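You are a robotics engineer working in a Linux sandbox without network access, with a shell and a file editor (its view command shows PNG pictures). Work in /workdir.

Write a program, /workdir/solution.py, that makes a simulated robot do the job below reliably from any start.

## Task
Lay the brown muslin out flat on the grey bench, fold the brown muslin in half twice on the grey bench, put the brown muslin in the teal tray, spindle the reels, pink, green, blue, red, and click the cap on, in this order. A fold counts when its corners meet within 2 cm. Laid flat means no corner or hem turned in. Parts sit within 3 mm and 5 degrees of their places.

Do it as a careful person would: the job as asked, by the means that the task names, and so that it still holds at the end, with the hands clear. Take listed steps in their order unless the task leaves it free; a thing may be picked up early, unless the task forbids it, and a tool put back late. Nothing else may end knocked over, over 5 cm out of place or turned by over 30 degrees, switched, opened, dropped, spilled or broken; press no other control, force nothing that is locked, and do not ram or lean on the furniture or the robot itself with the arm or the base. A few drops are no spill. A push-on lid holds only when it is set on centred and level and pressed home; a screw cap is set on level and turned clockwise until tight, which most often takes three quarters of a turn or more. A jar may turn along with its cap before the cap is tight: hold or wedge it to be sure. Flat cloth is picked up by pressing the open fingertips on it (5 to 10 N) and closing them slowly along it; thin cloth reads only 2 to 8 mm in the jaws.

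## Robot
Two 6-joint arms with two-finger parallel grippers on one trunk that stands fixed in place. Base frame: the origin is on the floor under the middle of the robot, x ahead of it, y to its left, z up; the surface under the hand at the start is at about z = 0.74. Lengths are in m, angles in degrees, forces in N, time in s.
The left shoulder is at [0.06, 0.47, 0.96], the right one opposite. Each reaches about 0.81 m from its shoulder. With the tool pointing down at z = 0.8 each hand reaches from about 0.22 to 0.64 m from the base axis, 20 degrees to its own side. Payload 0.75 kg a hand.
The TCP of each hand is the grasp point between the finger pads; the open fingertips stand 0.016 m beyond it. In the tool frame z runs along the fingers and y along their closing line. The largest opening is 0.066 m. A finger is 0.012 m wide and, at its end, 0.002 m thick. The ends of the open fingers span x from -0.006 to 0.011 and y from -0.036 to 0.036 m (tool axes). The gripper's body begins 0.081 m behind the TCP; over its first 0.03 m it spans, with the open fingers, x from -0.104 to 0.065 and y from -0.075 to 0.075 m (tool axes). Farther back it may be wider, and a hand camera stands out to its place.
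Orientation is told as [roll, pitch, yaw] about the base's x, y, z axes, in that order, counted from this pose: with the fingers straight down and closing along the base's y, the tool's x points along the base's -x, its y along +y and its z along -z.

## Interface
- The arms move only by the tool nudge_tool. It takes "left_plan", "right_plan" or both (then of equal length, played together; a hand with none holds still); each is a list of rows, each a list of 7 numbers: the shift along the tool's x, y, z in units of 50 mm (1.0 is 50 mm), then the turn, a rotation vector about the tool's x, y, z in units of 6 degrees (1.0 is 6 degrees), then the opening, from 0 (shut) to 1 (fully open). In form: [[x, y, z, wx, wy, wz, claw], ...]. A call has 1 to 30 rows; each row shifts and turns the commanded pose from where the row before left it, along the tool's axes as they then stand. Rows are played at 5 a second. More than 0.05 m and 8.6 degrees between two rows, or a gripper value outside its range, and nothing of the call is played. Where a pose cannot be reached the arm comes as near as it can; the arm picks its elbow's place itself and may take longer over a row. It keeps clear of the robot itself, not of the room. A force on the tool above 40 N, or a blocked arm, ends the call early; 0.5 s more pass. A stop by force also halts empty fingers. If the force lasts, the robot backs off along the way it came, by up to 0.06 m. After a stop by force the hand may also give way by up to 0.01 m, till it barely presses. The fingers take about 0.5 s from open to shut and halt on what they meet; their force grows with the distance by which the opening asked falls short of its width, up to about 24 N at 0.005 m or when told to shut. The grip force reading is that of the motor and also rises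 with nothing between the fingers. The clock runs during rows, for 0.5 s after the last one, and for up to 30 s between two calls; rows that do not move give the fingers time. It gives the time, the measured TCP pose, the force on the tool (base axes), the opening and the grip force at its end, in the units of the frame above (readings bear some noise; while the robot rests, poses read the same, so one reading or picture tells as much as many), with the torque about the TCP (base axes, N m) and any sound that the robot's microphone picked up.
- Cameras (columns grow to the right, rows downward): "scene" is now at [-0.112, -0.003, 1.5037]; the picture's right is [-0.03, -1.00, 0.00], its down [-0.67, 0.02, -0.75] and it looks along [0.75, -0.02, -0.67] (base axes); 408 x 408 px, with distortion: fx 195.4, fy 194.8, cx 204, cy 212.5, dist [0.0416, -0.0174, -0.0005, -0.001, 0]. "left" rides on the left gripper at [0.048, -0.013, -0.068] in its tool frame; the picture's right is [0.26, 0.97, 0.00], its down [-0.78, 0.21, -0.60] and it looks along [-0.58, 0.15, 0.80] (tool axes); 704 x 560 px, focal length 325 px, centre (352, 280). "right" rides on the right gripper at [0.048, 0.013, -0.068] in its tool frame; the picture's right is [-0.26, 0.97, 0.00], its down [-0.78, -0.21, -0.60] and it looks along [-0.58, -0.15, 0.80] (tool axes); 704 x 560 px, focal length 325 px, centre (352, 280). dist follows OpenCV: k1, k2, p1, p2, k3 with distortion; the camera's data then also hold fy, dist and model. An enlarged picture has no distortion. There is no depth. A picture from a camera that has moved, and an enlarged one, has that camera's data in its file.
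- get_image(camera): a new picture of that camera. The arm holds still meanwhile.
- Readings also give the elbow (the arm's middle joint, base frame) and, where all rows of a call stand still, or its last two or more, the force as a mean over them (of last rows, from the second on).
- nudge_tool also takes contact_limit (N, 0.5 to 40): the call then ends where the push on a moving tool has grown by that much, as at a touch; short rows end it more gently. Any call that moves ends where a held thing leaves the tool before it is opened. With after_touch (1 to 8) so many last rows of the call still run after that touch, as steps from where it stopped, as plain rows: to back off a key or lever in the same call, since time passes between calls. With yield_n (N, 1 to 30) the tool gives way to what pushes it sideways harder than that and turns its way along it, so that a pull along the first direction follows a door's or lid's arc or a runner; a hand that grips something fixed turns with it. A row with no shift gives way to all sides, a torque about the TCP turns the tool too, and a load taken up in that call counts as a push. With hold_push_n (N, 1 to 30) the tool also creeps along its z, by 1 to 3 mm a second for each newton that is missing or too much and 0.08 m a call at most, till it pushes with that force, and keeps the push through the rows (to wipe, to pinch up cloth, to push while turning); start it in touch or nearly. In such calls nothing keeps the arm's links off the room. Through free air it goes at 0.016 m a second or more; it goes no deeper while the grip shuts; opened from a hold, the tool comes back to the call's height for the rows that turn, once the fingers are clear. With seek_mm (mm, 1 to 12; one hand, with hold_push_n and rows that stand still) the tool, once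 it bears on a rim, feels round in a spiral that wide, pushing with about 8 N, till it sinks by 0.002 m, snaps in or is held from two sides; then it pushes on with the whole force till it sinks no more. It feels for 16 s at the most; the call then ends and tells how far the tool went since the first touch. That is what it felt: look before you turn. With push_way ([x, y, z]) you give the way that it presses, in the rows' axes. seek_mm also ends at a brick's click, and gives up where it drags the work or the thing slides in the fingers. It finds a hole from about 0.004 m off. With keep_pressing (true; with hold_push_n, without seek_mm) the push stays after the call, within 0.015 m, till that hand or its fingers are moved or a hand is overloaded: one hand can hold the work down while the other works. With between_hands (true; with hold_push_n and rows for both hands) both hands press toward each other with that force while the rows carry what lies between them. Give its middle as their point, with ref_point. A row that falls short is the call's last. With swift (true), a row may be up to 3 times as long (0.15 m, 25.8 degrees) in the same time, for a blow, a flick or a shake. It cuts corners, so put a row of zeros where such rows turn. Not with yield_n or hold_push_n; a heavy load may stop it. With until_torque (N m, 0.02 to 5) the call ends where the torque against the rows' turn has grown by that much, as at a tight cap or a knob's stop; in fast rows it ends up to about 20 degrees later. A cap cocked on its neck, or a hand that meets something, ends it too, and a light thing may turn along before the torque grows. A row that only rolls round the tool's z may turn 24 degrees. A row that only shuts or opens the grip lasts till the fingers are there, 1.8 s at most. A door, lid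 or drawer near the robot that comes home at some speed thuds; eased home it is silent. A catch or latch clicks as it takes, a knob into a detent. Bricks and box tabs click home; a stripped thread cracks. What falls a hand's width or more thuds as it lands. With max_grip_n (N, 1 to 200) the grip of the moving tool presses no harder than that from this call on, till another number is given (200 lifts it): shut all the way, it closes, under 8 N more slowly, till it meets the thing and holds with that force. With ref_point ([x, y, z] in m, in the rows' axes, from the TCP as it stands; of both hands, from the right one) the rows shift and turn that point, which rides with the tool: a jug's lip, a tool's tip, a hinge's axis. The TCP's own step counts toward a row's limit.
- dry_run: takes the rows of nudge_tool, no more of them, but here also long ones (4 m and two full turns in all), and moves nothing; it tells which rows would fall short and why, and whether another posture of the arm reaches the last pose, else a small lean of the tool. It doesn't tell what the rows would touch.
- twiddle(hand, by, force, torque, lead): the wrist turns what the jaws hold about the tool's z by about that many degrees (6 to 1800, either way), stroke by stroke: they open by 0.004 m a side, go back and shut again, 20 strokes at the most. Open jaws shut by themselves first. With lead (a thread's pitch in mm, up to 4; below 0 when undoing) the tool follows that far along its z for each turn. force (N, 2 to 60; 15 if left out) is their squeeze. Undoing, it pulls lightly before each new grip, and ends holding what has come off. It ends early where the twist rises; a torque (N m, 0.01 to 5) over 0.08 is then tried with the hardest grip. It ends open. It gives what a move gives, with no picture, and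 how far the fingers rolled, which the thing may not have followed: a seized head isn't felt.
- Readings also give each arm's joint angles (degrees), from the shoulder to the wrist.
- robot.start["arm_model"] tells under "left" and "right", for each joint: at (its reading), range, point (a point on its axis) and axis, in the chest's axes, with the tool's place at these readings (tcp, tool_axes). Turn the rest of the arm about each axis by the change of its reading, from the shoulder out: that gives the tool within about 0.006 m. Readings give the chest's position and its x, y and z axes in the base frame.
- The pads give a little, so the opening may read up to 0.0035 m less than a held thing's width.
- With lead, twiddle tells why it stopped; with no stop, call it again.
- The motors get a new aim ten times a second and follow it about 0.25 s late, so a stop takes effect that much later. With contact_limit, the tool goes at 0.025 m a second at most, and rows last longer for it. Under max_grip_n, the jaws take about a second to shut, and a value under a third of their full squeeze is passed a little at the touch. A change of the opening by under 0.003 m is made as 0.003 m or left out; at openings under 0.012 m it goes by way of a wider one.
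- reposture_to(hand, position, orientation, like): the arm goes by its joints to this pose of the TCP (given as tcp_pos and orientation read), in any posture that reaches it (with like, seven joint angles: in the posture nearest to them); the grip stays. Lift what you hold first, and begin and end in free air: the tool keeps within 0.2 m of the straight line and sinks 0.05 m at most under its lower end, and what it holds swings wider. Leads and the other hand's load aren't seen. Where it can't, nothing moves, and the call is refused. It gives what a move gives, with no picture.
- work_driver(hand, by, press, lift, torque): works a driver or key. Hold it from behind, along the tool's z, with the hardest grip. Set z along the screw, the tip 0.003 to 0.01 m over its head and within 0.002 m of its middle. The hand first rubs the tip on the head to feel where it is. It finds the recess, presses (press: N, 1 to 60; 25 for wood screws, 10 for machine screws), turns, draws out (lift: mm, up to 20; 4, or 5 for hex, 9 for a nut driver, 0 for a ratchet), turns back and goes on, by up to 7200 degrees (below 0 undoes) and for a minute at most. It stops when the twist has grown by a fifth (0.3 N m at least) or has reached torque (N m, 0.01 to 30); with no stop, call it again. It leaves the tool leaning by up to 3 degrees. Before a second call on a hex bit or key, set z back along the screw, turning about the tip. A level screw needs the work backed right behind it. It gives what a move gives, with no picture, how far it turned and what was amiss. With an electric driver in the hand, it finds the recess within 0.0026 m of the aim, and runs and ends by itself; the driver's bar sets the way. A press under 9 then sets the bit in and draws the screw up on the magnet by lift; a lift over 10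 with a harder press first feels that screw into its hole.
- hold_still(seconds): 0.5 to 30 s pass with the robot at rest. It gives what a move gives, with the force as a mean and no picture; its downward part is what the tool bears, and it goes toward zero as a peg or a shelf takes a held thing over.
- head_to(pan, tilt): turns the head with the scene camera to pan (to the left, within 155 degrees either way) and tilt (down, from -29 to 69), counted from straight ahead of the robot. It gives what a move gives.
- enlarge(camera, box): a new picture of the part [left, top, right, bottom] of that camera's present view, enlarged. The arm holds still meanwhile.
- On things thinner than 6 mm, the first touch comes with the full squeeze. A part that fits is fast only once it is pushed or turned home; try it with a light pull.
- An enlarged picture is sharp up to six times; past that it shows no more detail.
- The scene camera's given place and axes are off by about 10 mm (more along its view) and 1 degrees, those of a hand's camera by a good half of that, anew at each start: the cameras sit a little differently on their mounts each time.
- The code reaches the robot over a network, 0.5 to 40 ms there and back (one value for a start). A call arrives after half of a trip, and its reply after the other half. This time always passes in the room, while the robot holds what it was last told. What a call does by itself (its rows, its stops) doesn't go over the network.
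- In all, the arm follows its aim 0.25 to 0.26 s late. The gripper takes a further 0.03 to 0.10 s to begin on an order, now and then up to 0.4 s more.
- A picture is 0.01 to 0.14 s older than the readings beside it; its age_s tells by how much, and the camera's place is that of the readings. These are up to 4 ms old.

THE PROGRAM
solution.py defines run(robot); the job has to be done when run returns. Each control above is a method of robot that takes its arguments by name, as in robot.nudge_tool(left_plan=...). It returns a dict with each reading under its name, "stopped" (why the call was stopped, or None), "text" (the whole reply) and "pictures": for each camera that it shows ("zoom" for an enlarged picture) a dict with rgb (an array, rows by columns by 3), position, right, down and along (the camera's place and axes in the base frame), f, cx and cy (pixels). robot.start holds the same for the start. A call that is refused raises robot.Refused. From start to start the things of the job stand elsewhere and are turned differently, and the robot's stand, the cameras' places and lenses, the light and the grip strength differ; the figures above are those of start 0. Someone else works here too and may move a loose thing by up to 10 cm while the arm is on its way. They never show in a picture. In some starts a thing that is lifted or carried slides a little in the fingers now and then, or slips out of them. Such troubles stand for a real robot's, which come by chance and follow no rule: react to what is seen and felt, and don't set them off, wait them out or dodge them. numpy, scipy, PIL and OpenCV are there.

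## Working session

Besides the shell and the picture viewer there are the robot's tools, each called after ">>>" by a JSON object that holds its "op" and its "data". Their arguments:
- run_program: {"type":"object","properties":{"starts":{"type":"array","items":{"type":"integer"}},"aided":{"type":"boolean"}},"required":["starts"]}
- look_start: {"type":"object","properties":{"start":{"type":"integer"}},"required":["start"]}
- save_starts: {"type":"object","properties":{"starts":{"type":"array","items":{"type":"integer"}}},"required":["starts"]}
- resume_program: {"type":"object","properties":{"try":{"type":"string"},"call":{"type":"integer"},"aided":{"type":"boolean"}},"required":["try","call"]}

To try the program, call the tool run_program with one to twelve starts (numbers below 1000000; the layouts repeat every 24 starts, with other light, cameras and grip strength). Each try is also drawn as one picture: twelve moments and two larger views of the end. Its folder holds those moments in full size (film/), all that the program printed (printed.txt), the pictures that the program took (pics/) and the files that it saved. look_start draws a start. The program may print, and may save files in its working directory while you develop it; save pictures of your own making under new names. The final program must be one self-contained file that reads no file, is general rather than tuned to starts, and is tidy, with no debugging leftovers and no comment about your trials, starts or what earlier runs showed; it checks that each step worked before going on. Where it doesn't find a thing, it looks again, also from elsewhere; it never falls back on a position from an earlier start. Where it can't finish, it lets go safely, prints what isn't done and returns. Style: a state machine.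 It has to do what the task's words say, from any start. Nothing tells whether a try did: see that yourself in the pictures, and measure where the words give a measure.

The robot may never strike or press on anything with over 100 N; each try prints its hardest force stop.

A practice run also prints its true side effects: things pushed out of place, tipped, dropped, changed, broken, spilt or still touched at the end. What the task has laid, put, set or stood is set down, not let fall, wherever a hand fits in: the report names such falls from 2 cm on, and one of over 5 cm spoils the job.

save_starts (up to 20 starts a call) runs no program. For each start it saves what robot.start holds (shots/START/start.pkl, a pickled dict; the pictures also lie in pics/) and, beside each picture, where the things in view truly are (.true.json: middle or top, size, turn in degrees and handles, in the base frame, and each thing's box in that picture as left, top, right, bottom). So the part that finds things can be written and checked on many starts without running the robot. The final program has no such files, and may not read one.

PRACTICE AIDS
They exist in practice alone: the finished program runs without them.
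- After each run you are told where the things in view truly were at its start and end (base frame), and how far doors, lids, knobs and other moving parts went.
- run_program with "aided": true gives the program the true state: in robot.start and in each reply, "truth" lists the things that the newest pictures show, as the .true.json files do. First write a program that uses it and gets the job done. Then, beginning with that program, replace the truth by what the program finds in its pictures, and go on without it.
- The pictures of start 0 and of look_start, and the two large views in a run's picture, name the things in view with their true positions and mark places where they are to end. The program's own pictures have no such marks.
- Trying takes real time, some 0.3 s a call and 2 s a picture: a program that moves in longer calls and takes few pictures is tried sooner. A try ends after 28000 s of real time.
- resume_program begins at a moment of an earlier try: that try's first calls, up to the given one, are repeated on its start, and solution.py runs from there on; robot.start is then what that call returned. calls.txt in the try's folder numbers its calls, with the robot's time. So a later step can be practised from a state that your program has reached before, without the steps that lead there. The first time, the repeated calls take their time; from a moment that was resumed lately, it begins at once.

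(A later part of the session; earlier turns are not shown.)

View /workdir/view/a.png

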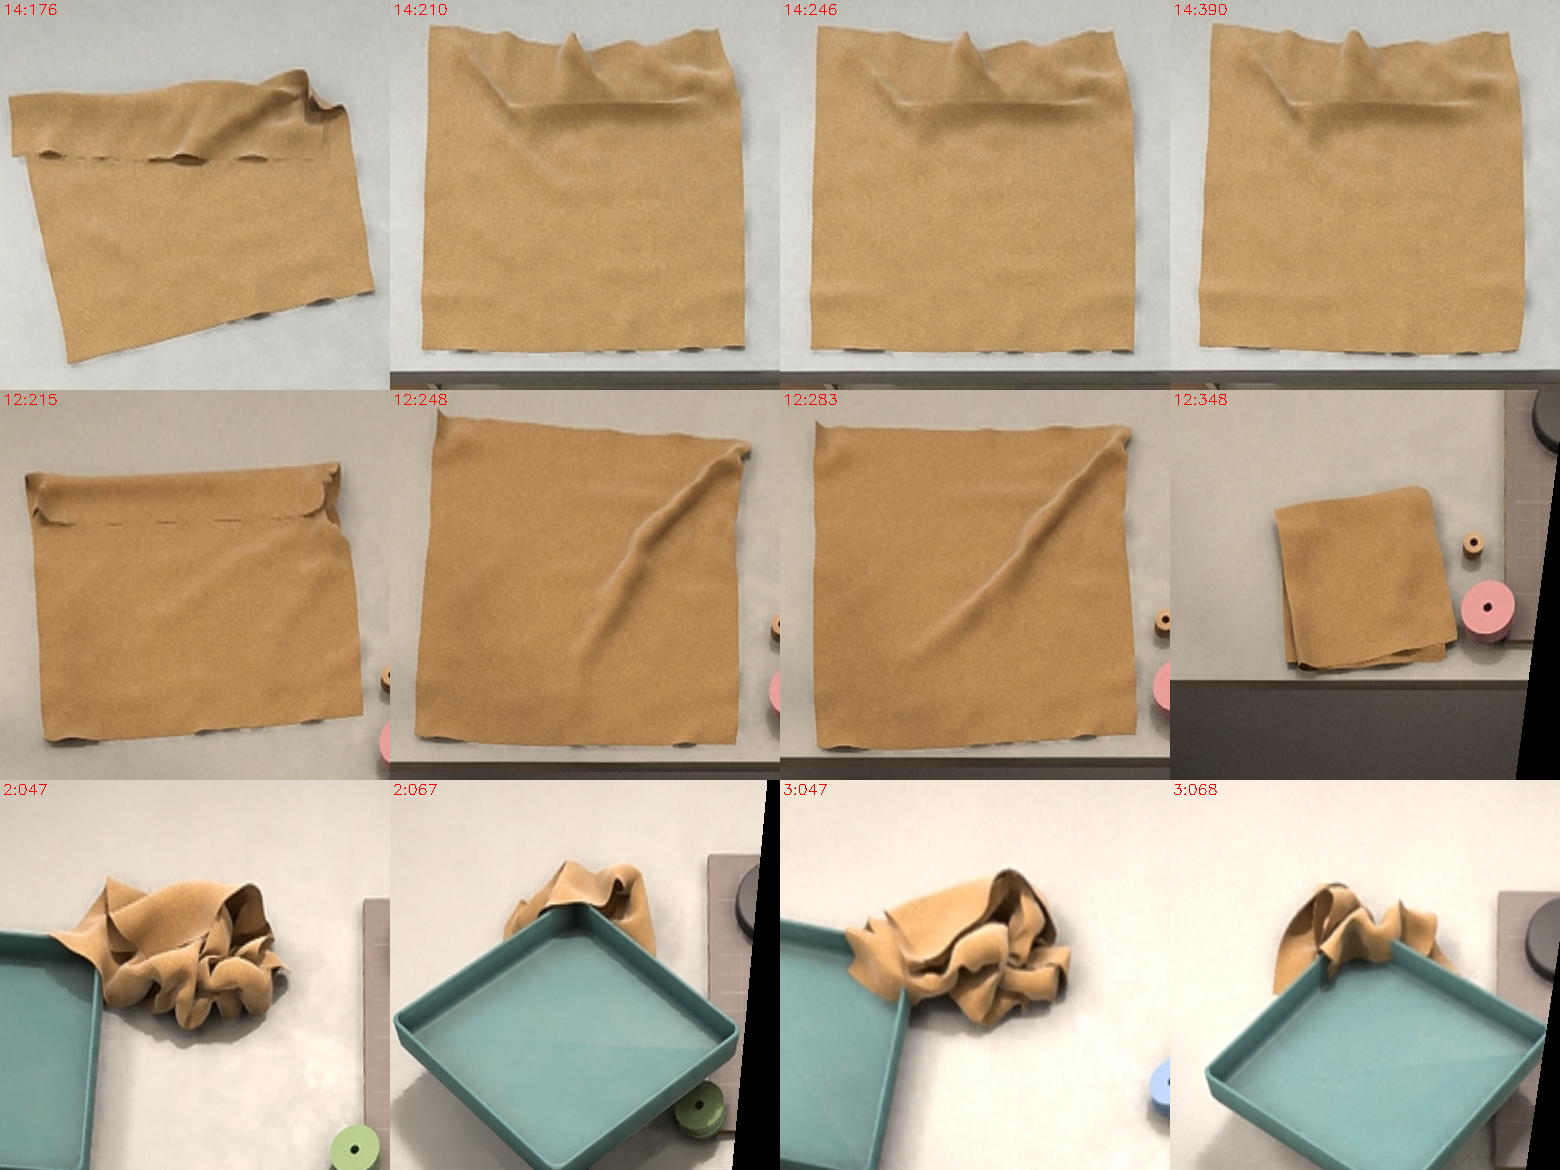

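```bash
cd /workdir && wc -l src/*.py && cat src/g_muslin.py
```

```text
   315 src/a_geometry.py
   143 src/b_rig.py
   352 src/c_vision.py
   250 src/d_calibration.py
    73 src/e_handling.py
   136 src/f_parts.py
   525 src/g_muslin.py
   423 src/h_spindle.py
   194 src/y_job.py
     6 src/z_run.py
  2417 total


# ---------------------------------------------------------------- the muslin

# The open fingers of a grip stand on both sides of a tip ("across"), on the cloth ("on"), or just inside a straight "edge".
Grip = namedtuple("Grip", "kind target spot axes opening")

PINCH_OPENING, PINCH_PRESS = 0.042, 6.0
BITE = 0.017            # a corner sticks out that far beyond a grip across it
EDGE_INSET = 0.012      # a grip at an edge lies that far inside it
FLAP = 0.06             # a pinch leaves a kink, so it keeps that far from the corners
CLOSE_SPAN = 0.152      # between the fingertips, when they hold the second crease
CLOSE_LEAN = 24.0       # the right hand then leans that far, to leave room for the left
FOUR_LAYERS = 0.002     # the least that they read in the jaws
# Distance still to go and height of a hand that lays a hanging cloth out behind it, in cloth lengths.
LAY_ROUTE = ((1.15, 1.06), (1.15, 0.92), (0.8, 0.85), (0.57, 0.64), (0.36, 0.43), (0.18, 0.22), (0.06, 0.1), (0.0, 0.055))
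# Share of the way and height of a hand that trails a hanging cloth out.
TRAIL_ROUTE = ((0.0, 0.46), (0.15, 0.42), (0.4, 0.33), (0.65, 0.24), (0.85, 0.17), (1.0, 0.11))
# Distance from the bench's front edge, height and tilt of hands that lay the cloth out toward that edge, its flap beyond it.
FLAT_ROUTE = ((0.32, 0.31, 0), (0.32, 0.27, 0), (0.21, 0.25, 0), (0.14, 0.19, -5), (0.07, 0.125, -15), (0.01, 0.08, -25),
              (-0.025, 0.055, -30), (-0.025, 0.018, -30))
# Distance from the bench's front edge and height of hands that hang the cloth before that edge and draw it up over it.
OPEN_DRAPE = ((0.07, 0.33), (0.02, 0.35), (-0.05, 0.35)), ((-0.05, 0.2), (0.05, 0.18), (0.14, 0.135), (0.24, 0.07), (0.3, 0.03), (0.325, 0.014))
FOLDED_DRAPE = ((0.07, 0.21), (-0.04, 0.21), (-0.04, 0.1)), ((0.03, 0.085), (0.1, 0.05), (0.155, 0.025), (0.175, 0.01))
# The same for the twice folded cloth, at the bench's edge and at the tray's wall, with the tilt of the right hand.
SQUARE_DRAPE = ((-0.035, 0.2, 0), (-0.035, 0.1, 0)), ((0.03, 0.088, 0), (0.1, 0.05, -12), (0.15, 0.025, -25), (0.172, 0.011, -25))
TRAY_DRAPE = ((-0.035, 0.23, 0), (-0.035, 0.13, 0)), ((0.03, 0.118, 0), (0.1, 0.08, 0), (0.16, 0.043, 0), (0.19, 0.016, 0))


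def bench_pose(spot, axes, rise=0.0):
    """The pose with the fingertips that far above the spot."""
    return tip_pose(at_height(spot, BENCH_Z + 0.002 + rise + FINGERTIP_HALF_WIDTH * abs(axes[2, 0])), axes)


def tilted(axes, degrees):
    """The axes turned so that the fingers point that much farther ahead of the robot."""
    return turn([0.0, -np.radians(degrees), 0.0]) @ axes


def hover_pose(grip):
    """The pose from which the hand's camera sees the spot of the grip."""
    return bench_pose(grip.spot - 0.04 * grip.axes[:2, 2], grip.axes, 0.05)


class Muslin:
    """Spreading, folding and carrying the muslin on the free part of the bench."""

    def __init__(self, rig, front, right, posts):
        self.rig, self.front, self.right, self.posts = rig, front, right, posts
        self.place = np.array([front + 0.032, max(right + 0.02, -0.04)])    # of the near right corner, laid flat
        self.near = np.array([front + 0.2, right + 0.15])
        self.chance = np.random.default_rng(0)

    # -- looking

    def see(self):
        zone = at_height(rectangle((self.front + 0.21, self.right + 0.2), (0.46, 0.6), 0.0), BENCH_Z)
        sheet = Sheet(self.rig.scene_view(zone), Chart((self.front - 0.002, -0.45), (0.95, 0.7), 0.0015), self.near, 0.004)
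        self.near = sheet.middle
        snap(self.rig, sheet)  #D
        return sheet

    def see_close(self, hand, spot, radius=0.075):
        low = np.maximum(spot - radius, [self.front, -np.inf])
        view = self.rig.look(hand)
        save(f'h{self.rig.ncall:03d}', view)  #D
        return Sheet(view, Chart(low, spot + radius, radius / 110), spot, 0.0006)

    @staticmethod
    def is_flat(sheet):
        tips = sheet.corners(0.15)
        sides = [norm(a.corner - b.corner) for a, b in zip(tips, tips[1:] + tips[:1])]
        return (all(abs(tip.angle - 90) < 9 and tip.crooked < 0.007 and tip.blunt < 0.008 for tip in tips)
                and min(sides) > CLOTH_SIDE - 0.017 and sheet.share > 0.94)

    def is_flat_but_near(self, sheet):
        """Whether the cloth lies flat as far as it lies on the bench, but too near to its edge."""
        _, right, left, _ = sheet.corners(0.12)
        hem, reach = left.corner - right.corner, (left.corner[0] + right.corner[0]) / 2 - self.front
        return (all(abs(tip.angle - 90) < 9 and tip.crooked < 0.007 and tip.blunt < 0.008 for tip in (left, right))
                and norm(hem) > CLOTH_SIDE - 0.017 and abs(heading(hem) - 90) < 12 and sheet.share > 0.96 * min(reach / CLOTH_SIDE, 1.0)
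                and 0.22 < min(left.corner[0], right.corner[0]) - self.front < CLOTH_SIDE + 0.012)

    def see_in_tray(self, tray):
        corners = rectangle(tray[:2], np.full(2, TRAY_SIZE - 0.008), tray[2])
        view = self.rig.scene_view(at_height(corners, BENCH_Z), 0.02)
        sheet = Sheet(view, Chart(corners.min(0), corners.max(0), 0.001), tray, 0.004, TRAY_FLOOR)
        snap(self.rig, sheet)  #D
        return sheet

    @staticmethod
    def is_folded(sheet, times):
        """Whether the outline is that of the cloth folded so many times, edge on edge, with its crease across the bench."""
        tips = sheet.corners()
        over = np.array([norm(a.corner - b.corner) for a, b in zip(tips, tips[1:] + tips[:1])]) - np.tile(
            [CLOTH_SIDE / 2, CLOTH_SIDE / times], 2)
        log('   folded', times, f3(over * 1000, 0), f3(sheet.share * 2 ** times, 2))  #D
        return (all(abs(tip.angle - 90) < 22 and tip.blunt < 0.014 for tip in tips) and -0.016 < over.min()
                and over.max() < 0.013 and sheet.share * 2 ** times < 1.12)

    def lies_ready(self, sheet):
        """Whether the cloth lies flat, and where both hands can fold it."""
        return self.is_flat(sheet) and sheet.edge[:, 0].min() > self.front + 0.003 and all(self.side_grips(sheet).values())

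    # -- taking hold

    def fits(self, hand, spot, axes, opening):
        fingers = spot + np.outer((1, -1), opening / 2 * axes[:2, 1])
        return (fingers[:, 0].min() > self.front + 0.002 and fingers[:, 1].min() > self.right - 0.065
                and clearance(hand, bench_pose(spot, axes), opening, self.posts) > 0.006)

    def plan_grip(self, hand, sheet, target, yaw=None):
        """The cost of the best way for that hand to pinch the cloth at the target, and that grip; or None."""
        arm, options = self.rig.arms[hand], []
        wanted = arm.heading_to(target) if yaw is None else yaw
        for turned in range(-60, 61, 15):
            spot = sheet.pinch_spot(target, wanted + turned, PINCH_OPENING)
            axes = None if spot is None else arm.level_grip(at_height(spot, BENCH_Z), wanted + turned)
            if axes is not None and self.fits(hand, spot, axes, PINCH_OPENING):
                options.append((abs(turned) / (100 if yaw is None else 30) + 100 * norm(spot - target) + (lean_of(axes) / 25) ** 2,
                                Grip("on", target, spot, axes, PINCH_OPENING)))
        return min(options, key=lambda option: option[0], default=None)

    @staticmethod
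    def straddles(sheet, tip, yaw):
        """Spots and openings for a grip across the tip, the best first."""
        ways = ((sheet.straddle_spot(tip, yaw, opening, share * BITE), opening)
                for share in (1.0, 0.85, 0.7) for opening in (0.064, 0.054))
        return ((spot, opening) for spot, opening in ways if spot is not None)

    def plan_tip(self, hand, sheet, tip):
        """Like plan_grip, for a grip across the tip or else as near to it as can be."""
        arm, options = self.rig.arms[hand], [self.plan_grip(hand, sheet, tip.point)]
        for turned in range(-110, 111, 10):
            yaw = arm.heading_to(tip.point) + turned
            askew = abs(wrap(yaw - heading(tip.inward), 180))
            for rank, (spot, opening) in enumerate(self.straddles(sheet, tip, yaw) if askew < 35 else ()):
                axes = arm.level_grip(at_height(spot, BENCH_Z), yaw)
                if axes is not None and self.fits(hand, spot, axes, opening):
                    options.append((askew / 40 + abs(turned) / 150 + rank / 5 + (lean_of(axes) / 25) ** 2,
                                    Grip("across", tip.point, spot, axes, opening)))
                    break
        return min(filter(None, options), key=lambda option: option[0], default=None)

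    def edge_grip(self, hand, point, inward, yaw):
        """The grip just inside that point of an edge, or None."""
        spot = point + EDGE_INSET * inward
        axes = self.rig.arms[hand].level_grip(at_height(spot, BENCH_Z), yaw)
        if axes is None or not self.fits(hand, spot, axes, PINCH_OPENING):
            return None
        return Grip("edge", point, spot, axes, PINCH_OPENING)

    def side_grips(self, sheet, along=None):
        """The grips on the left and the right hem, that far from the near corners or else in the middle."""
        near_right, far_right, far_left, near_left = sheet.corners()
        if along is None:
            points = {"left": (near_left.corner + far_left.corner) / 2, "right": (near_right.corner + far_right.corner) / 2}
        else:
            points = {"left": sheet.beside(near_left.index, -along), "right": sheet.beside(near_right.index, along)}
        return {h: self.edge_grip(h, points[h], inward, heading(inward))
                for h in HANDS for inward in [unit(points[OTHER[h]] - points[h])]}

    def hover(self, grips):
        travel(self.rig, {h: hover_pose(g) for h, g in grips.items()}, 0.86, opening={h: FULL_OPENING for h in grips}, step=0.045)

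    def aim(self, hand, grip):
        """The grip as the hand's own camera sees it from just above."""
        sheet = self.see_close(hand, grip.spot)
        if grip.kind == "edge":
            shift = sheet.edge_shift(grip.target, unit(grip.spot - grip.target), 0.0, 0.024)
            return grip._replace(target=grip.target + shift, spot=grip.spot + shift)
        tips = [tip for tip in sheet.tips(0.024) if grip.kind == "across" and norm(tip.point - grip.target) < 0.03]
        for tip in sorted(tips, key=lambda tip: norm(tip.point - grip.target)):
            for spot, opening in self.straddles(sheet, tip, yaw_of(grip.axes)):
                if self.fits(hand, spot, grip.axes, opening):
                    return grip._replace(target=tip.point, spot=spot, opening=opening)
        spot = sheet.pinch_spot(grip.spot, yaw_of(grip.axes), PINCH_OPENING)
        if spot is None or norm(spot - grip.spot) > 0.035 or not self.fits(hand, spot, grip.axes, PINCH_OPENING):
            raise Trouble("the muslin is not where it was seen")
        return grip._replace(kind="on", spot=spot, opening=PINCH_OPENING)

    def holds(self, hand):
        return self.rig.jaws[hand] == 0 and self.rig.opening(hand) > 0.0005

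    def take(self, hand, grip):
        """From just above, press the open fingertips down and shut them slowly; gives the grip as it was made."""
        rig = self.rig
        for _ in range(3):
            grip = self.aim(hand, grip)
            opening, press = grip.opening, PINCH_PRESS - (grip.kind == "across")
            down = bench_pose(grip.spot, grip.axes)
            rig.move({hand: bench_pose(grip.spot, grip.axes, 0.015)}, within=0.002, opening={hand: opening})
            if norm(rig.pose(hand)[0] - down[0]) > 0.025:
                raise Trouble("a hand did not get down to the muslin")
            rig.follow({hand: [down, rig.arms[hand].pressing_pose(*down, -0.7 * press * UP)]}, step=0.008, pressing=True)
            rig.set_jaws({hand: opening}, rows=2, **pushing_down(rig, hand, press))
            log('  pressed', grip.kind, f3(grip.spot), 'yaw', round(yaw_of(grip.axes)), st(rig, hand))  #D
            for _ in range(4):
                if not rig.set_jaws({hand: 0.0}, rows=1 + int(rig.jaws[hand] / 0.007), **pushing_down(rig, hand, press)):
                    break
                rig.jaws[hand], rig.aim[hand] = rig.opening(hand), read_pose(rig.reading, hand)
            rig.follow({hand: [down, bench_pose(grip.spot, grip.axes, 0.015)]}, step=0.012)
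            log('  shut', st(rig, hand)); save(f'g{rig.ncall:03d}', rig.look(hand))  #D
            if self.holds(hand):
                return grip
            rig.move({hand: hover_pose(grip)}, opening={hand: FULL_OPENING})
        raise Trouble("the fingers did not catch the muslin")

    # -- carrying

    def carry(self, routes, step=0.03, within=None):
        """Take the cloth through waypoints (tip, axes), the hands leaning as far as their arms need."""
        rig = self.rig
        poses = {h: [reachable_pose(rig, h, tip, axes) for tip, axes in route] for h, route in routes.items()}
        stopped = rig.follow(poses, step=step) or rig.correct({h: route[-1] for h, route in poses.items()}, within)
        if stopped or not all(self.holds(hand) for hand in routes):
            raise Trouble("the muslin slipped out of the fingers")

    def glide(self, goals, step=0.035):
        """Carry the cloth straight to each hand's (tip, axes)."""
        rig, routes = self.rig, {}
        shares = np.linspace(0, 1, 2 + int(max(norm(tip - rig.tip(h)) for h, (tip, _) in goals.items()) / 0.07))[1:]
        for hand, (tip, axes) in goals.items():
            here, now, last = rig.tip(hand), rig.pose(hand)[1], reachable_pose(rig, hand, tip, axes)[1]
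            routes[hand] = [(here + t * (tip - here), now @ turn(t * rotvec_of(now.T @ last))) for t in shares]
        self.carry(routes, step)

    def stretch(self, most):
        """Move the hands apart until the cloth holds them back; tells how far apart they keep it taut."""
        rig, gain = self.rig, 0.016
        while True:
            apart = rig.tip("left") - rig.tip("right")
            if norm(apart) > most - 0.008:
                return min(norm(apart), most)
            self.carry({h: [(rig.tip(h) + SIDE[h] * 0.008 * unit(apart), rig.pose(h)[1])] for h in HANDS})
            gain, last = norm(rig.tip("left") - rig.tip("right")) - norm(apart), gain
            log('   stretch', f3(norm(apart) + gain), f3(gain), f3(rig.force('right')[1] - rig.force('left')[1], 1))  #D
            if gain + last < 0.02:
                return norm(apart) - 0.004

    def let_go(self, hands, opening=0.04, rows=2):
        """Open the hands where they are and lift them off."""
        rig = self.rig
        rig.set_jaws({h: opening for h in hands}, rows)
        rig.follow({h: [reachable_pose(rig, h, rig.tip(h) + 0.05 * UP, rig.pose(h)[1])] for h in hands}, step=0.02)
< truncated lines 258-298 >
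...oice[0])[1:] if choices else None

    def take_one(self, hand, grip):
        if grip is None:
            raise Trouble("the muslin is out of reach")
        self.hover({hand: grip})
        self.take(hand, grip)

    def trail(self, hand, sheet, first, last):
        """Hang the cloth up by the hand that holds it, and trail it out between two places."""
        axes = pointing(self.rig.arms[hand].heading_to((first + last) / 2))
        route = [(at_height(first + t * (last - first), BENCH_Z + up), axes) for t, up in TRAIL_ROUTE]
        self.glide({hand: (at_height((self.rig.tip(hand)[:2] + sheet.middle) / 2, BENCH_Z + 0.22), axes)})
        self.glide({hand: route[0]})
        self.carry({hand: route[1:]}, step=0.025)

    def lay_down(self, hand):
        self.glide({hand: (at_height(self.rig.tip(hand), BENCH_Z + 0.03), pointing(yaw_of(self.rig.pose(hand)[1])))})
        self.release([hand])

    def fetch(self, sheet):
        """Lift the cloth with whichever hand reaches it, and lay it on the free part of the bench."""
        choice = self.choose_tip(sheet, sheet.tips(), HANDS)
        if choice is None:
            plans = [(*plan, hand) for hand in HANDS for point in sheet.edge[::25] for plan in [self.plan_grip(hand, sheet, point)] if plan]
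            choice = min(plans, key=lambda plan: plan[0] + self.chance.random())[:0:-1] if plans else ("left", None)
        self.take_one(*choice)
        self.trail(choice[0], sheet, *np.array([[self.front + 0.08, self.right + 0.09], [self.front + 0.26, self.right + 0.1]]))
        self.lay_down(choice[0])

    def take_crosswise(self, sheet):
        """Trail the cloth out from the left hand. It then ends in a corner, and the right hand takes it beside that."""
        first, last = np.array([self.front + 0.1, self.right + 0.05]), np.array([self.front + 0.2, self.right + 0.42])
        for _ in range(3):
            self.trail("left", sheet, first, last)
            sheet = self.see()
            end = sheet.tip_toward(heading(first - last))
            plans = [plan for way in (1, -1) for plan in [self.plan_grip("right", sheet, sheet.beside(end.index, way * FLAP))] if plan]
            log('  trail', f3(norm(end.point - last)), len(plans))  #D
            if plans and norm(end.point - last) > 0.3:
                self.take_one("right", min(plans, key=lambda plan: plan[0])[1])
                return
            self.lay_down("left")
            sheet = self.see()
            self.take_one(*self.choose_tip(sheet, [sheet.tip_toward(heading(first - last))], ["left"]) or ("left", None))
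        raise Trouble("the muslin does not trail out")

    def open_up(self, sheet):
        """Lay the cloth out as a triangle; the left hand then changes over to the hem that juts out of it."""
        rig = self.rig
        self.take_crosswise(sheet)
        apart = np.clip(norm(rig.tip("left") - rig.tip("right")) - 0.02, 0.22, 0.38)
        axes = {h: pointing(-SIDE[h] * 35) for h in HANDS}
        self.glide({h: (np.array([self.front + 0.08, self.right + 0.22 + SIDE[h] * apart / 2, BENCH_Z + 0.3]), axes[h])
                    for h in HANDS})
        apart = self.stretch(0.43)
        routes = {h: [(np.array([self.front + 0.31 - 0.25 * back, self.right + 0.04 + apart * (h == "left"), BENCH_Z + 0.25 * up]),
                       axes[h]) for back, up in LAY_ROUTE] for h in HANDS}
        self.glide({h: route[0] for h, route in routes.items()})
        self.carry({h: route[1:] for h, route in routes.items()}, step=0.022)
        self.release(["left"])
        checkpoint(JOB[0], 'triangle')  #D
        sheet = self.see()
        tip = sheet.tip_toward(162).index
        inward = perp(unit(sheet.beside(tip, -0.02) - sheet.beside(tip, -0.1)))
        self.take_one("left", self.edge_grip("left", sheet.beside(tip, -FLAP), inward, heading(inward)))
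        self.lay_by_hem(sheet)

    def plan_hem(self, sheet):
        """Both hands' grips beside the part of the outline that looks most like a hem, or None."""
        choices = []
        for a, b in itertools.permutations(sheet.tips(), 2):
            length, inward = norm(b.point - a.point), perp(unit(b.point - a.point))
            bow = np.abs((sheet.arc(a.index, b.index) - a.point) @ inward).max()
            rest = sheet.arc(b.index, a.index)
            rest = rest[(rest - a.point) @ inward > FLAP - 0.005]
            if not (0.24 < length < 0.365 and bow < 0.04 and len(rest)):
                continue
            right, left = sorted((rest[0], rest[-1]), key=lambda point: point[1])
            plans = {hand: self.plan_grip(hand, sheet, point, heading(left - right) - 90)
                     for hand, point in (("left", left), ("right", right))}
            log('  hem', f3(a.point), f3(b.point), [p and f3(p[0], 1) for p in plans.values()])  #D
            if all(plans.values()) and hands_apart({h: hover_pose(grip) for h, (_, grip) in plans.items()}) > 0.03:
                doubt = abs(length - 0.338) / 0.03 + bow / 0.012 + corner_doubt(a) + corner_doubt(b) - 2 * inward[0]
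                choices.append((doubt + sum(cost for cost, _ in plans.values()) / 4 + self.chance.random(),
                                {h: grip for h, (_, grip) in plans.items()}))
        return min(choices, key=lambda choice: choice[0])[1] if choices else None

    def take_both(self, grips):
        if not all(grips.values()):
            raise Trouble("the muslin is out of reach")
        self.hover(grips)
        return {hand: self.take(hand, grip) for hand, grip in grips.items()}

    def lay_by_hem(self, sheet):
        """Hang the cloth from both hands and draw it over the bench's edge, so that its lower hem lies open."""
        rig = self.rig
        span = (rig.tip("left") - rig.tip("right"))[:2]
        apart, centre, middle = norm(span) - 0.015, rig.tip("right")[:2] + span / 2, self.place[1] + CLOTH_SIDE / 2 + 0.005
        axes = {h: pointing(np.clip(wrap(yaw_of(rig.pose(h)[1]) + 90 - heading(span)), -80, 80)) for h in HANDS}
        self.glide({h: (at_height(centre + SIDE[h] * apart / 2 * unit(span) + 0.4 * (sheet.middle - centre), BENCH_Z + 0.15),
                        pointing(yaw_of(rig.pose(h)[1]))) for h in HANDS})
        self.glide({h: (np.array([self.front + 0.12, middle + SIDE[h] * apart / 2, BENCH_Z + 0.33]), axes[h]) for h in HANDS})
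        log('  lay rough', f3(apart))  #D
        self.drape(middle, self.stretch(CLOTH_SIDE - 0.03), axes, OPEN_DRAPE)
        self.release(HANDS)

    def lay_flat(self, grips):
        """Lay the cloth out toward the robot, with the flap beyond the grips hanging over the edge, and draw that up."""
        rig, grips = self.rig, self.take_both(grips)
        apart, middle = norm(grips["left"].spot - grips["right"].spot) - 0.002, self.place[1] + CLOTH_SIDE / 2 - 0.015
        self.glide({h: (at_height(grip.spot + (0.06, 0.0), BENCH_Z + 0.16), grip.axes) for h, grip in grips.items()})
        routes = {h: [(np.array([self.front + x, middle + SIDE[h] * apart / 2, BENCH_Z + up]), tilted(pointing(-SIDE[h] * 90), tilt))
                      for x, up, tilt in FLAT_ROUTE] for h in HANDS}
        log('  lay fine', f3(apart))  #D
        self.glide({h: route[0] for h, route in routes.items()})
        self.carry({h: route[1:] for h, route in routes.items()}, step=0.022)
        checkpoint(JOB[0], 'overhang')  #D
        self.slide(self.see(), middle)

    def slide(self, sheet, middle):
        """Press the fingertips on the cloth behind its far corners, and slide it on until it lies well on the bench."""
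        rig, strokes = self.rig, {}
        for hand, behind in (("left", 0.06), ("right", 0.09)):
            side = sheet.edge[SIDE[hand] * (sheet.edge[:, 1] - middle) > 0.08]
            far = max(side[:, 0].max(initial=0.0), self.front + 0.21)
            spots = [np.array([x - behind, middle + SIDE[hand] * (CLOTH_SIDE / 2 - 0.035)])
                     for x in np.linspace(far, self.place[0] + CLOTH_SIDE, 5)]
            axes = reachable_pose(rig, hand, at_height(spots[-1], BENCH_Z + 0.002), pointing(rig.arms[hand].heading_to(spots[2])))[1]
            strokes[hand] = [rig.arms[hand].pressing_pose(*bench_pose(spot, axes), -(2.5 + lean_of(axes) / 10) * UP) for spot in spots]
        for hand, ((place, axes), *_) in strokes.items():
            if rig.jaws[hand] == 0:
                self.let_go([hand], 0.03)
            travel(rig, {hand: (place + 0.025 * UP, axes)}, 0.83, opening={hand: 0.008})
            rig.follow({hand: [(place, axes)]}, step=0.01, pressing=True)
            log('  press', st(rig, hand))  #D
        rig.follow({h: stroke[1:] for h, stroke in strokes.items()}, step=0.012, pressing=True)
        log('  drawn', *[st(rig, h) for h in HANDS])  #D
        rig.follow({h: [(stroke[-1][0] + 0.05 * UP, stroke[-1][1])] for h, stroke in strokes.items()}, step=0.015)
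        park(rig)

    def drape(self, middle, apart, axes, route):
        """Hang the cloth in front of the bench and draw it up over the edge, which strokes its hem out."""
        for part, step in zip(route, (0.03, 0.023)):
            self.carry({h: [(np.array([self.front + x, middle + SIDE[h] * apart / 2, BENCH_Z + up]), axes[h]) for x, up in part]
                        for h in HANDS}, step)

    # -- folding

    def fold_once(self, sheet):
        """Lift the cloth by the middles of two hems, so that its halves hang together, and lay them down."""
        grips = self.take_both(self.side_grips(sheet))
        checkpoint(JOB[0], 'gripped')  #D
        self.carry({h: [(at_height(grip.spot, BENCH_Z + up), grip.axes) for up in (0.08, 0.2)] for h, grip in grips.items()}, 0.025)
        peek(self.rig, 'lifted')  #D
        apart = norm(grips["left"].spot - grips["right"].spot) - 0.002
        self.drape(self.right + 0.16, apart, {h: pointing(-SIDE[h] * 90) for h in HANDS}, FOLDED_DRAPE)
        self.release(HANDS, 0.03, rows=4)
        peek(self.rig, 'once')  #D

    def fold_twice(self, sheet):
        """Lift the strip by the middles of its long edges, turn it in the air and lay it down as a square."""
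        near_right, far_right, far_left, near_left = (tip.corner for tip in sheet.corners())
        crease, hems = (far_left + far_right) / 2, (near_left + near_right) / 2
        along = unit(crease - hems)
        left = self.edge_grip("left", crease, -along, heading(along))
        if left is None:
            raise Trouble("the muslin is out of reach")
        right = self.close_grip("right", hems, 0.016 * along, heading(along), PINCH_OPENING)
        self.hover({"left": left, "right": right})
        left = self.take("left", left)
        self.carry({"left": [(at_height(left.spot, BENCH_Z + 0.062), left.axes)]}, 0.012)
        self.take_ridge("right", right, self.see_close("right", right.spot).edge_shift(hems, along, 0.03, 0.06), 0.007)
        checkpoint(JOB[0], 'gripped2')  #D
        self.drape_square(((0.0, 0.11), (0.0, 0.2)), np.array([self.front, self.right + 0.088]), SQUARE_DRAPE)

    def lay_in_tray(self, sheet, tray):
        """Lift the square by the ends of its crease and lay it in the tray, which stands beside it."""
        _, far_right, far_left, _ = (tip.corner for tip in sheet.corners())
        along = unit(far_left - far_right)
        grips = {h: self.close_grip(h, corner, 0.007 * perp(along) - SIDE[h] * 0.018 * along, heading(along), 0.03)
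                 for h, corner in (("left", far_left), ("right", far_right))}
        self.hover(grips)
        for hand, grip in grips.items():
            near, inward = self.see_close(hand, grip.target), -SIDE[hand] * along
            self.take_ridge(hand, grip, near.edge_shift(grip.target + 0.025 * inward, perp(along), 0.0, 0.02)
                            + near.edge_shift(grip.target + 0.04 * perp(along), inward, 0.0, 0.02), 0.003)
            self.carry({hand: [(at_height(self.rig.tip(hand), BENCH_Z + 0.018), grip.axes)]}, 0.012)
        checkpoint(JOB[0], 'gripped3')  #D
        self.drape_square(((0.01, 0.05), (0.05, 0.13), (0.1, 0.23)), tray[:2] - (TRAY_SIZE / 2, 0.015), TRAY_DRAPE)

    def close_grip(self, hand, target, inset, yaw, opening):
        """A grip with both hands close together and turned alike."""
        axes = pointing(yaw, CLOSE_LEAN * (hand == "right"))
        axes = reachable_pose(self.rig, hand, at_height(target + inset, BENCH_Z + 0.03), axes)[1]
        return Grip("edge", target, target + inset, axes, opening)

    def take_ridge(self, hand, grip, shift, rise):
        """Shut the fingers round a fold that stands up, without pressing on it, which would drag the top layer."""
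        rig, spot = self.rig, grip.spot + shift
        rise += grip.opening / 2 * abs(grip.axes[2, 1])
        for lower in (0.0, 0.003, 0.006):
            rig.move({hand: bench_pose(spot, grip.axes, rise + 0.022)}, within=0.002, opening={hand: grip.opening})
            rig.move({hand: bench_pose(spot, grip.axes, rise - lower)}, within=0.0015, step=0.008)
            log('  ridge', f3(grip.spot), f3(shift), st(rig, hand))  #D
            rig.set_jaws({hand: 0.0})
            log('  shut', st(rig, hand)); save(f'g{rig.ncall:03d}', rig.look(hand))  #D
            if rig.opening(hand) >= FOUR_LAYERS:
                return
            rig.set_jaws({hand: grip.opening})
        raise Trouble("the fingers did not catch all layers")

    def drape_square(self, lift, edge, route):
        """Lift the cloth by its second crease, hang it before an edge and draw it up over that."""
        left, right = (self.rig.tip(h) for h in HANDS)
        start, yaw, apart = (left + right)[:2] / 2, heading(left - right), min(norm(left - right) - 0.002, CLOSE_SPAN)

        def carry(stations, step):
            self.carry({h: [(at_height(middle + SIDE[h] * apart / 2 * toward(way), BENCH_Z + up),
                             tilted(pointing(way, CLOSE_LEAN), tilt) if h == "right" else pointing(way))
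                            for middle, up, way, tilt in stations] for h in HANDS}, step)

        carry([(start + back * perp(toward(yaw)), up, yaw, 0) for back, up in lift], 0.023)
        peek(self.rig, 'lifted', PAIRS[1])  #D
        start, end = start + lift[-1][0] * perp(toward(yaw)), edge + (0.07, 0.0)
        carry([(start + t * (end - start), lift[-1][1], yaw + t * (90 - yaw), 0) for t in (0.25, 0.5, 0.75, 1.0)], 0.022)
        for part, step in zip(route, (0.03, 0.022)):
            carry([(edge + (x, 0.0), up, 90, tilt) for x, up, tilt in part], step)
        self.release(HANDS, 0.03, rows=4)
        peek(self.rig, 'laid', PAIRS[1])  #D

    def take_off(self, sheet, tray):
        """Lift the cloth off the tray."""
        posts = self.posts
        self.posts = posts + [(*point, 0.006, BENCH_Z + TRAY_HEIGHT) for point in
                              polygon_edges(rectangle(tray[:2], np.full(2, TRAY_SIZE - 0.005), tray[2]), 0.0, 22, 0.0)[0][:, :2]]
        try:
            self.fetch(sheet)
        finally:
            self.posts = posts
```

```bash
cd /workdir && cat src/y_job.py src/z_run.py dev/t43.py
```

```text
# ---------------------------------------------------------------- the job

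class Job:
    """The state machine. Each state does or checks one step, and names the state that follows."""

    # State: how often it may be entered, the state that follows trouble in it, and the first step that is not done in it.
    STATES = {"survey": (3, "survey", 0), "move_tray_aside": (50, "move_tray_aside", 0), "spread": (30, "spread", 0),
              "fold_once": (8, "spread", 1), "fold_twice": (8, "spread", 1), "fetch_tray": (16, "fetch_tray", 2),
              "stow": (8, "check_tray", 2), "check_tray": (12, "check_tray", 2), "move_tray_back": (6, "move_tray_back", 3),
              "find_spindle": (4, "find_spindle", 4), "thread_reel": (24, "check_reel", 4), "check_reel": (30, "check_reel", 4),
              "put_cap_on": (14, "check_cap", 5), "check_cap": (18, "check_cap", 5)}
    STEPS = ("laying the muslin flat", "folding it twice", "putting it in the tray", "putting the tray back",
             "spindling the reels", "clicking the cap on")

    def __init__(self, robot):
        self.rig = Rig(robot)
        self.state, self.visits = "survey", dict.fromkeys(self.STATES, 0)
        self.muslin = self.spindle = self.tray = self.tray_home = None
        self.trouble, self.taken_off = None, False

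    def step(self):
        state = self.state
        most, fallback, _ = self.STATES[state]
        self.visits[state] += 1
        if self.visits[state] > most:
            self.give_up()
            return
        try:
            self.state = getattr(self, state)()
        except Trouble as trouble:
            log('TROUBLE', state, trouble)  #D
            self.state, self.trouble = fallback, trouble
            self.let_go()

    def let_go(self):
        """Set down what the hands hold and take them away, as far as that can be done."""
        phase = self.STATES[self.state][2]
        actions = [] if self.muslin is None else [self.muslin.put_down] if phase < 4 else [self.spindle.put_away]
        for action in actions + [lambda: withdraw(self.rig)]:
            with contextlib.suppress(Trouble):
                action()

    def give_up(self):
        self.let_go()
        print(f"Gave up in '{self.state}' ({self.trouble}). Not done:", "; ".join(self.STEPS[self.STATES[self.state][2]:]))
        self.state = "done"

    # -- getting ready

    def survey(self):
        rig = self.rig
        rig.call("head_to", pan=0, tilt=48)
        rig.move(PARKED, opening={h: FULL_OPENING for h in HANDS})
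        rig.scene = View(rig.call("get_image", camera="scene")["pictures"]["scene"])
        survey = Survey(rig)
        survey.take_pictures()
        agreement = survey.solve()
        if min(agreement.values()) < 0.55:
            for errors in (rig.scene_error, *(arm.errors for arm in rig.arms.values())):
                errors[:] = 0.0
            raise Trouble("the cameras do not agree")
        log(agreement, survey.board, survey.tray, survey.bench)  #D
        rig.scene = rig.scene.moved(rig.scene.place + rig.scene_error[:3], turn(rig.scene_error[3:]) @ rig.scene.axes)
        rig.board = self.board = survey.board  #D
        front, right = survey.bench[0], survey.board[1] + 0.17
        self.spindle = Spindle(rig, survey.board, front, guess_spindle(survey.shots[1]["view"], survey.board),
                               {name: hole - UP * REEL_HEIGHT / 2 for name, hole in survey.holes.items()})
        self.muslin = Muslin(rig, front, right, self.spindle.posts())
        return "move_tray_aside"

    def tray_is_at(self, place):
        zone = at_height([[0.2, -0.1], [0.2, 0.75], [0.75, 0.2]], BENCH_Z)
        self.tray = find_tray(self.rig.scene_view(zone))
        log('  tray', f3(self.tray), 'true', f3(gauge(self, TRUTH['teal tray']['centre'])) if TRUTH else '')  #D
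        return norm((self.tray - place)[:2]) < 0.012 and abs(self.tray[2] - place[2]) < 6

    def move_tray_aside(self):
        """The tray stands where the muslin is to lie, so it is slid out of the way for a while."""
        aside = np.array([self.muslin.front + 0.135, self.muslin.right + 0.67, 0.0])
        if self.tray_is_at(aside):
            return "spread"
        tray, rest, sheet = self.tray, aside[1] - self.tray[1], self.muslin.see()
        if np.abs((sheet.edge - tray[:2]) @ turn(UP * np.radians(tray[2]))[:2, :2]).max(1).min() < TRAY_SIZE / 2 + 0.006 \
                and not self.taken_off:
            self.muslin.take_off(sheet, tray)
            self.taken_off = True
            return "move_tray_aside"
        self.taken_off = False
        slide_tray(self.rig, tray, [np.array([aside[0], tray[1] + share * rest, turned * tray[2]])
                                    for share, turned in ((0.12, 0.5), (0.33, 0.0), (1.0, 0.0))])
        self.tray_home = tray if self.tray_home is None else self.tray_home
        return "move_tray_aside"

    # -- the muslin

    def spread(self):
        sheet = self.muslin.see()
        if self.muslin.lies_ready(sheet):
            return "fold_once"
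        self.trouble = "the muslin does not lie flat"
        self.muslin.open_further(sheet)
        return "move_tray_aside"

    def fold_once(self):
        sheet = self.muslin.see()
        if not self.muslin.lies_ready(sheet):
            raise Trouble("the muslin no longer lies flat")
        self.muslin.fold_once(sheet)
        return "fold_twice"

    def fold_twice(self):
        sheet = self.muslin.see()
        if not self.muslin.is_folded(sheet, 1):
            raise Trouble("the corners of the first fold do not meet")
        self.muslin.fold_twice(sheet)
        return "fetch_tray"

    def fetch_tray(self):
        """Both hands reach the tray only close beside the folded muslin."""
        sheet = self.muslin.see()
        if not self.muslin.is_folded(sheet, 2):
            self.trouble = "the corners of the second fold do not meet"
            return "move_tray_aside"
        beside = np.array([TRAY_WITHIN_REACH, sheet.edge[:, 1].max() + TRAY_SIZE / 2 + 0.01, 0.0])
        if self.tray_is_at(beside):
            return "stow"
        slide_tray(self.rig, self.tray, [beside])
        return "fetch_tray"

    def stow(self):
        self.muslin.lay_in_tray(self.muslin.see(), self.tray)
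        return "check_tray"

    def check_tray(self):
        self.tray_is_at(self.tray)
        try:
            sheet = self.muslin.see_in_tray(self.tray)
        except Trouble:
            return "fetch_tray"
        if self.muslin.is_folded(sheet, 2):
            return "move_tray_back"
        self.trouble = "the muslin does not lie folded in the tray"
        return "move_tray_aside"

    def move_tray_back(self):
        if self.tray_is_at(self.tray_home):
            log('home', f3(tcorners(self.rig)) if TRUTH else '')  #D
            return "find_spindle"
        slide_tray(self.rig, self.tray, [self.tray_home])
        return "move_tray_back"

    # -- the reels and the cap

    def next_reel(self):
        return list(REEL_RADIUS)[len(self.spindle.threaded)]

    def find_spindle(self):
        self.spindle.see_tip()
        return "thread_reel"

    def thread_reel(self):
        if not self.spindle.pick_up(self.next_reel()):
            self.spindle.set_down()
            return "thread_reel"
        self.spindle.thread()
        return "check_reel"

    def check_reel(self):
        name = self.next_reel()
        if self.spindle.top_reel(self.spindle.see_tip(), len(self.spindle.threaded) + 1) is not None:
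            self.spindle.threaded.append(name)
            self.spindle.places.pop(name, None)
        return "put_cap_on" if len(self.spindle.threaded) == len(REEL_RADIUS) else "thread_reel"

    def put_cap_on(self):
        if not self.spindle.pick_up("cap"):
            self.spindle.set_down()
            return "put_cap_on"
        self.spindle.click_on()
        return "check_cap"

    def check_cap(self):
        gap = self.spindle.cap_gap()
        if gap is None:
            self.spindle.see_tip()
            return "put_cap_on"
        if gap > 0.003:
            self.trouble = "the cap is not home"
            self.spindle.press_cap(gap)
            return "check_cap"
        park(self.rig)
        return "done"


def run(robot):
    job = Job(robot)
    while job.state != "done":
        job.step()
START=int(os.getcwd().split('start')[-1].split('_')[0]) if 'start' in os.getcwd() else 0
def STOP(job,t):
    if START>=24 and job.state=='move_tray_aside': job.state='find_spindle'
    return t>640 or (START<24 and job.state=="find_spindle")
```

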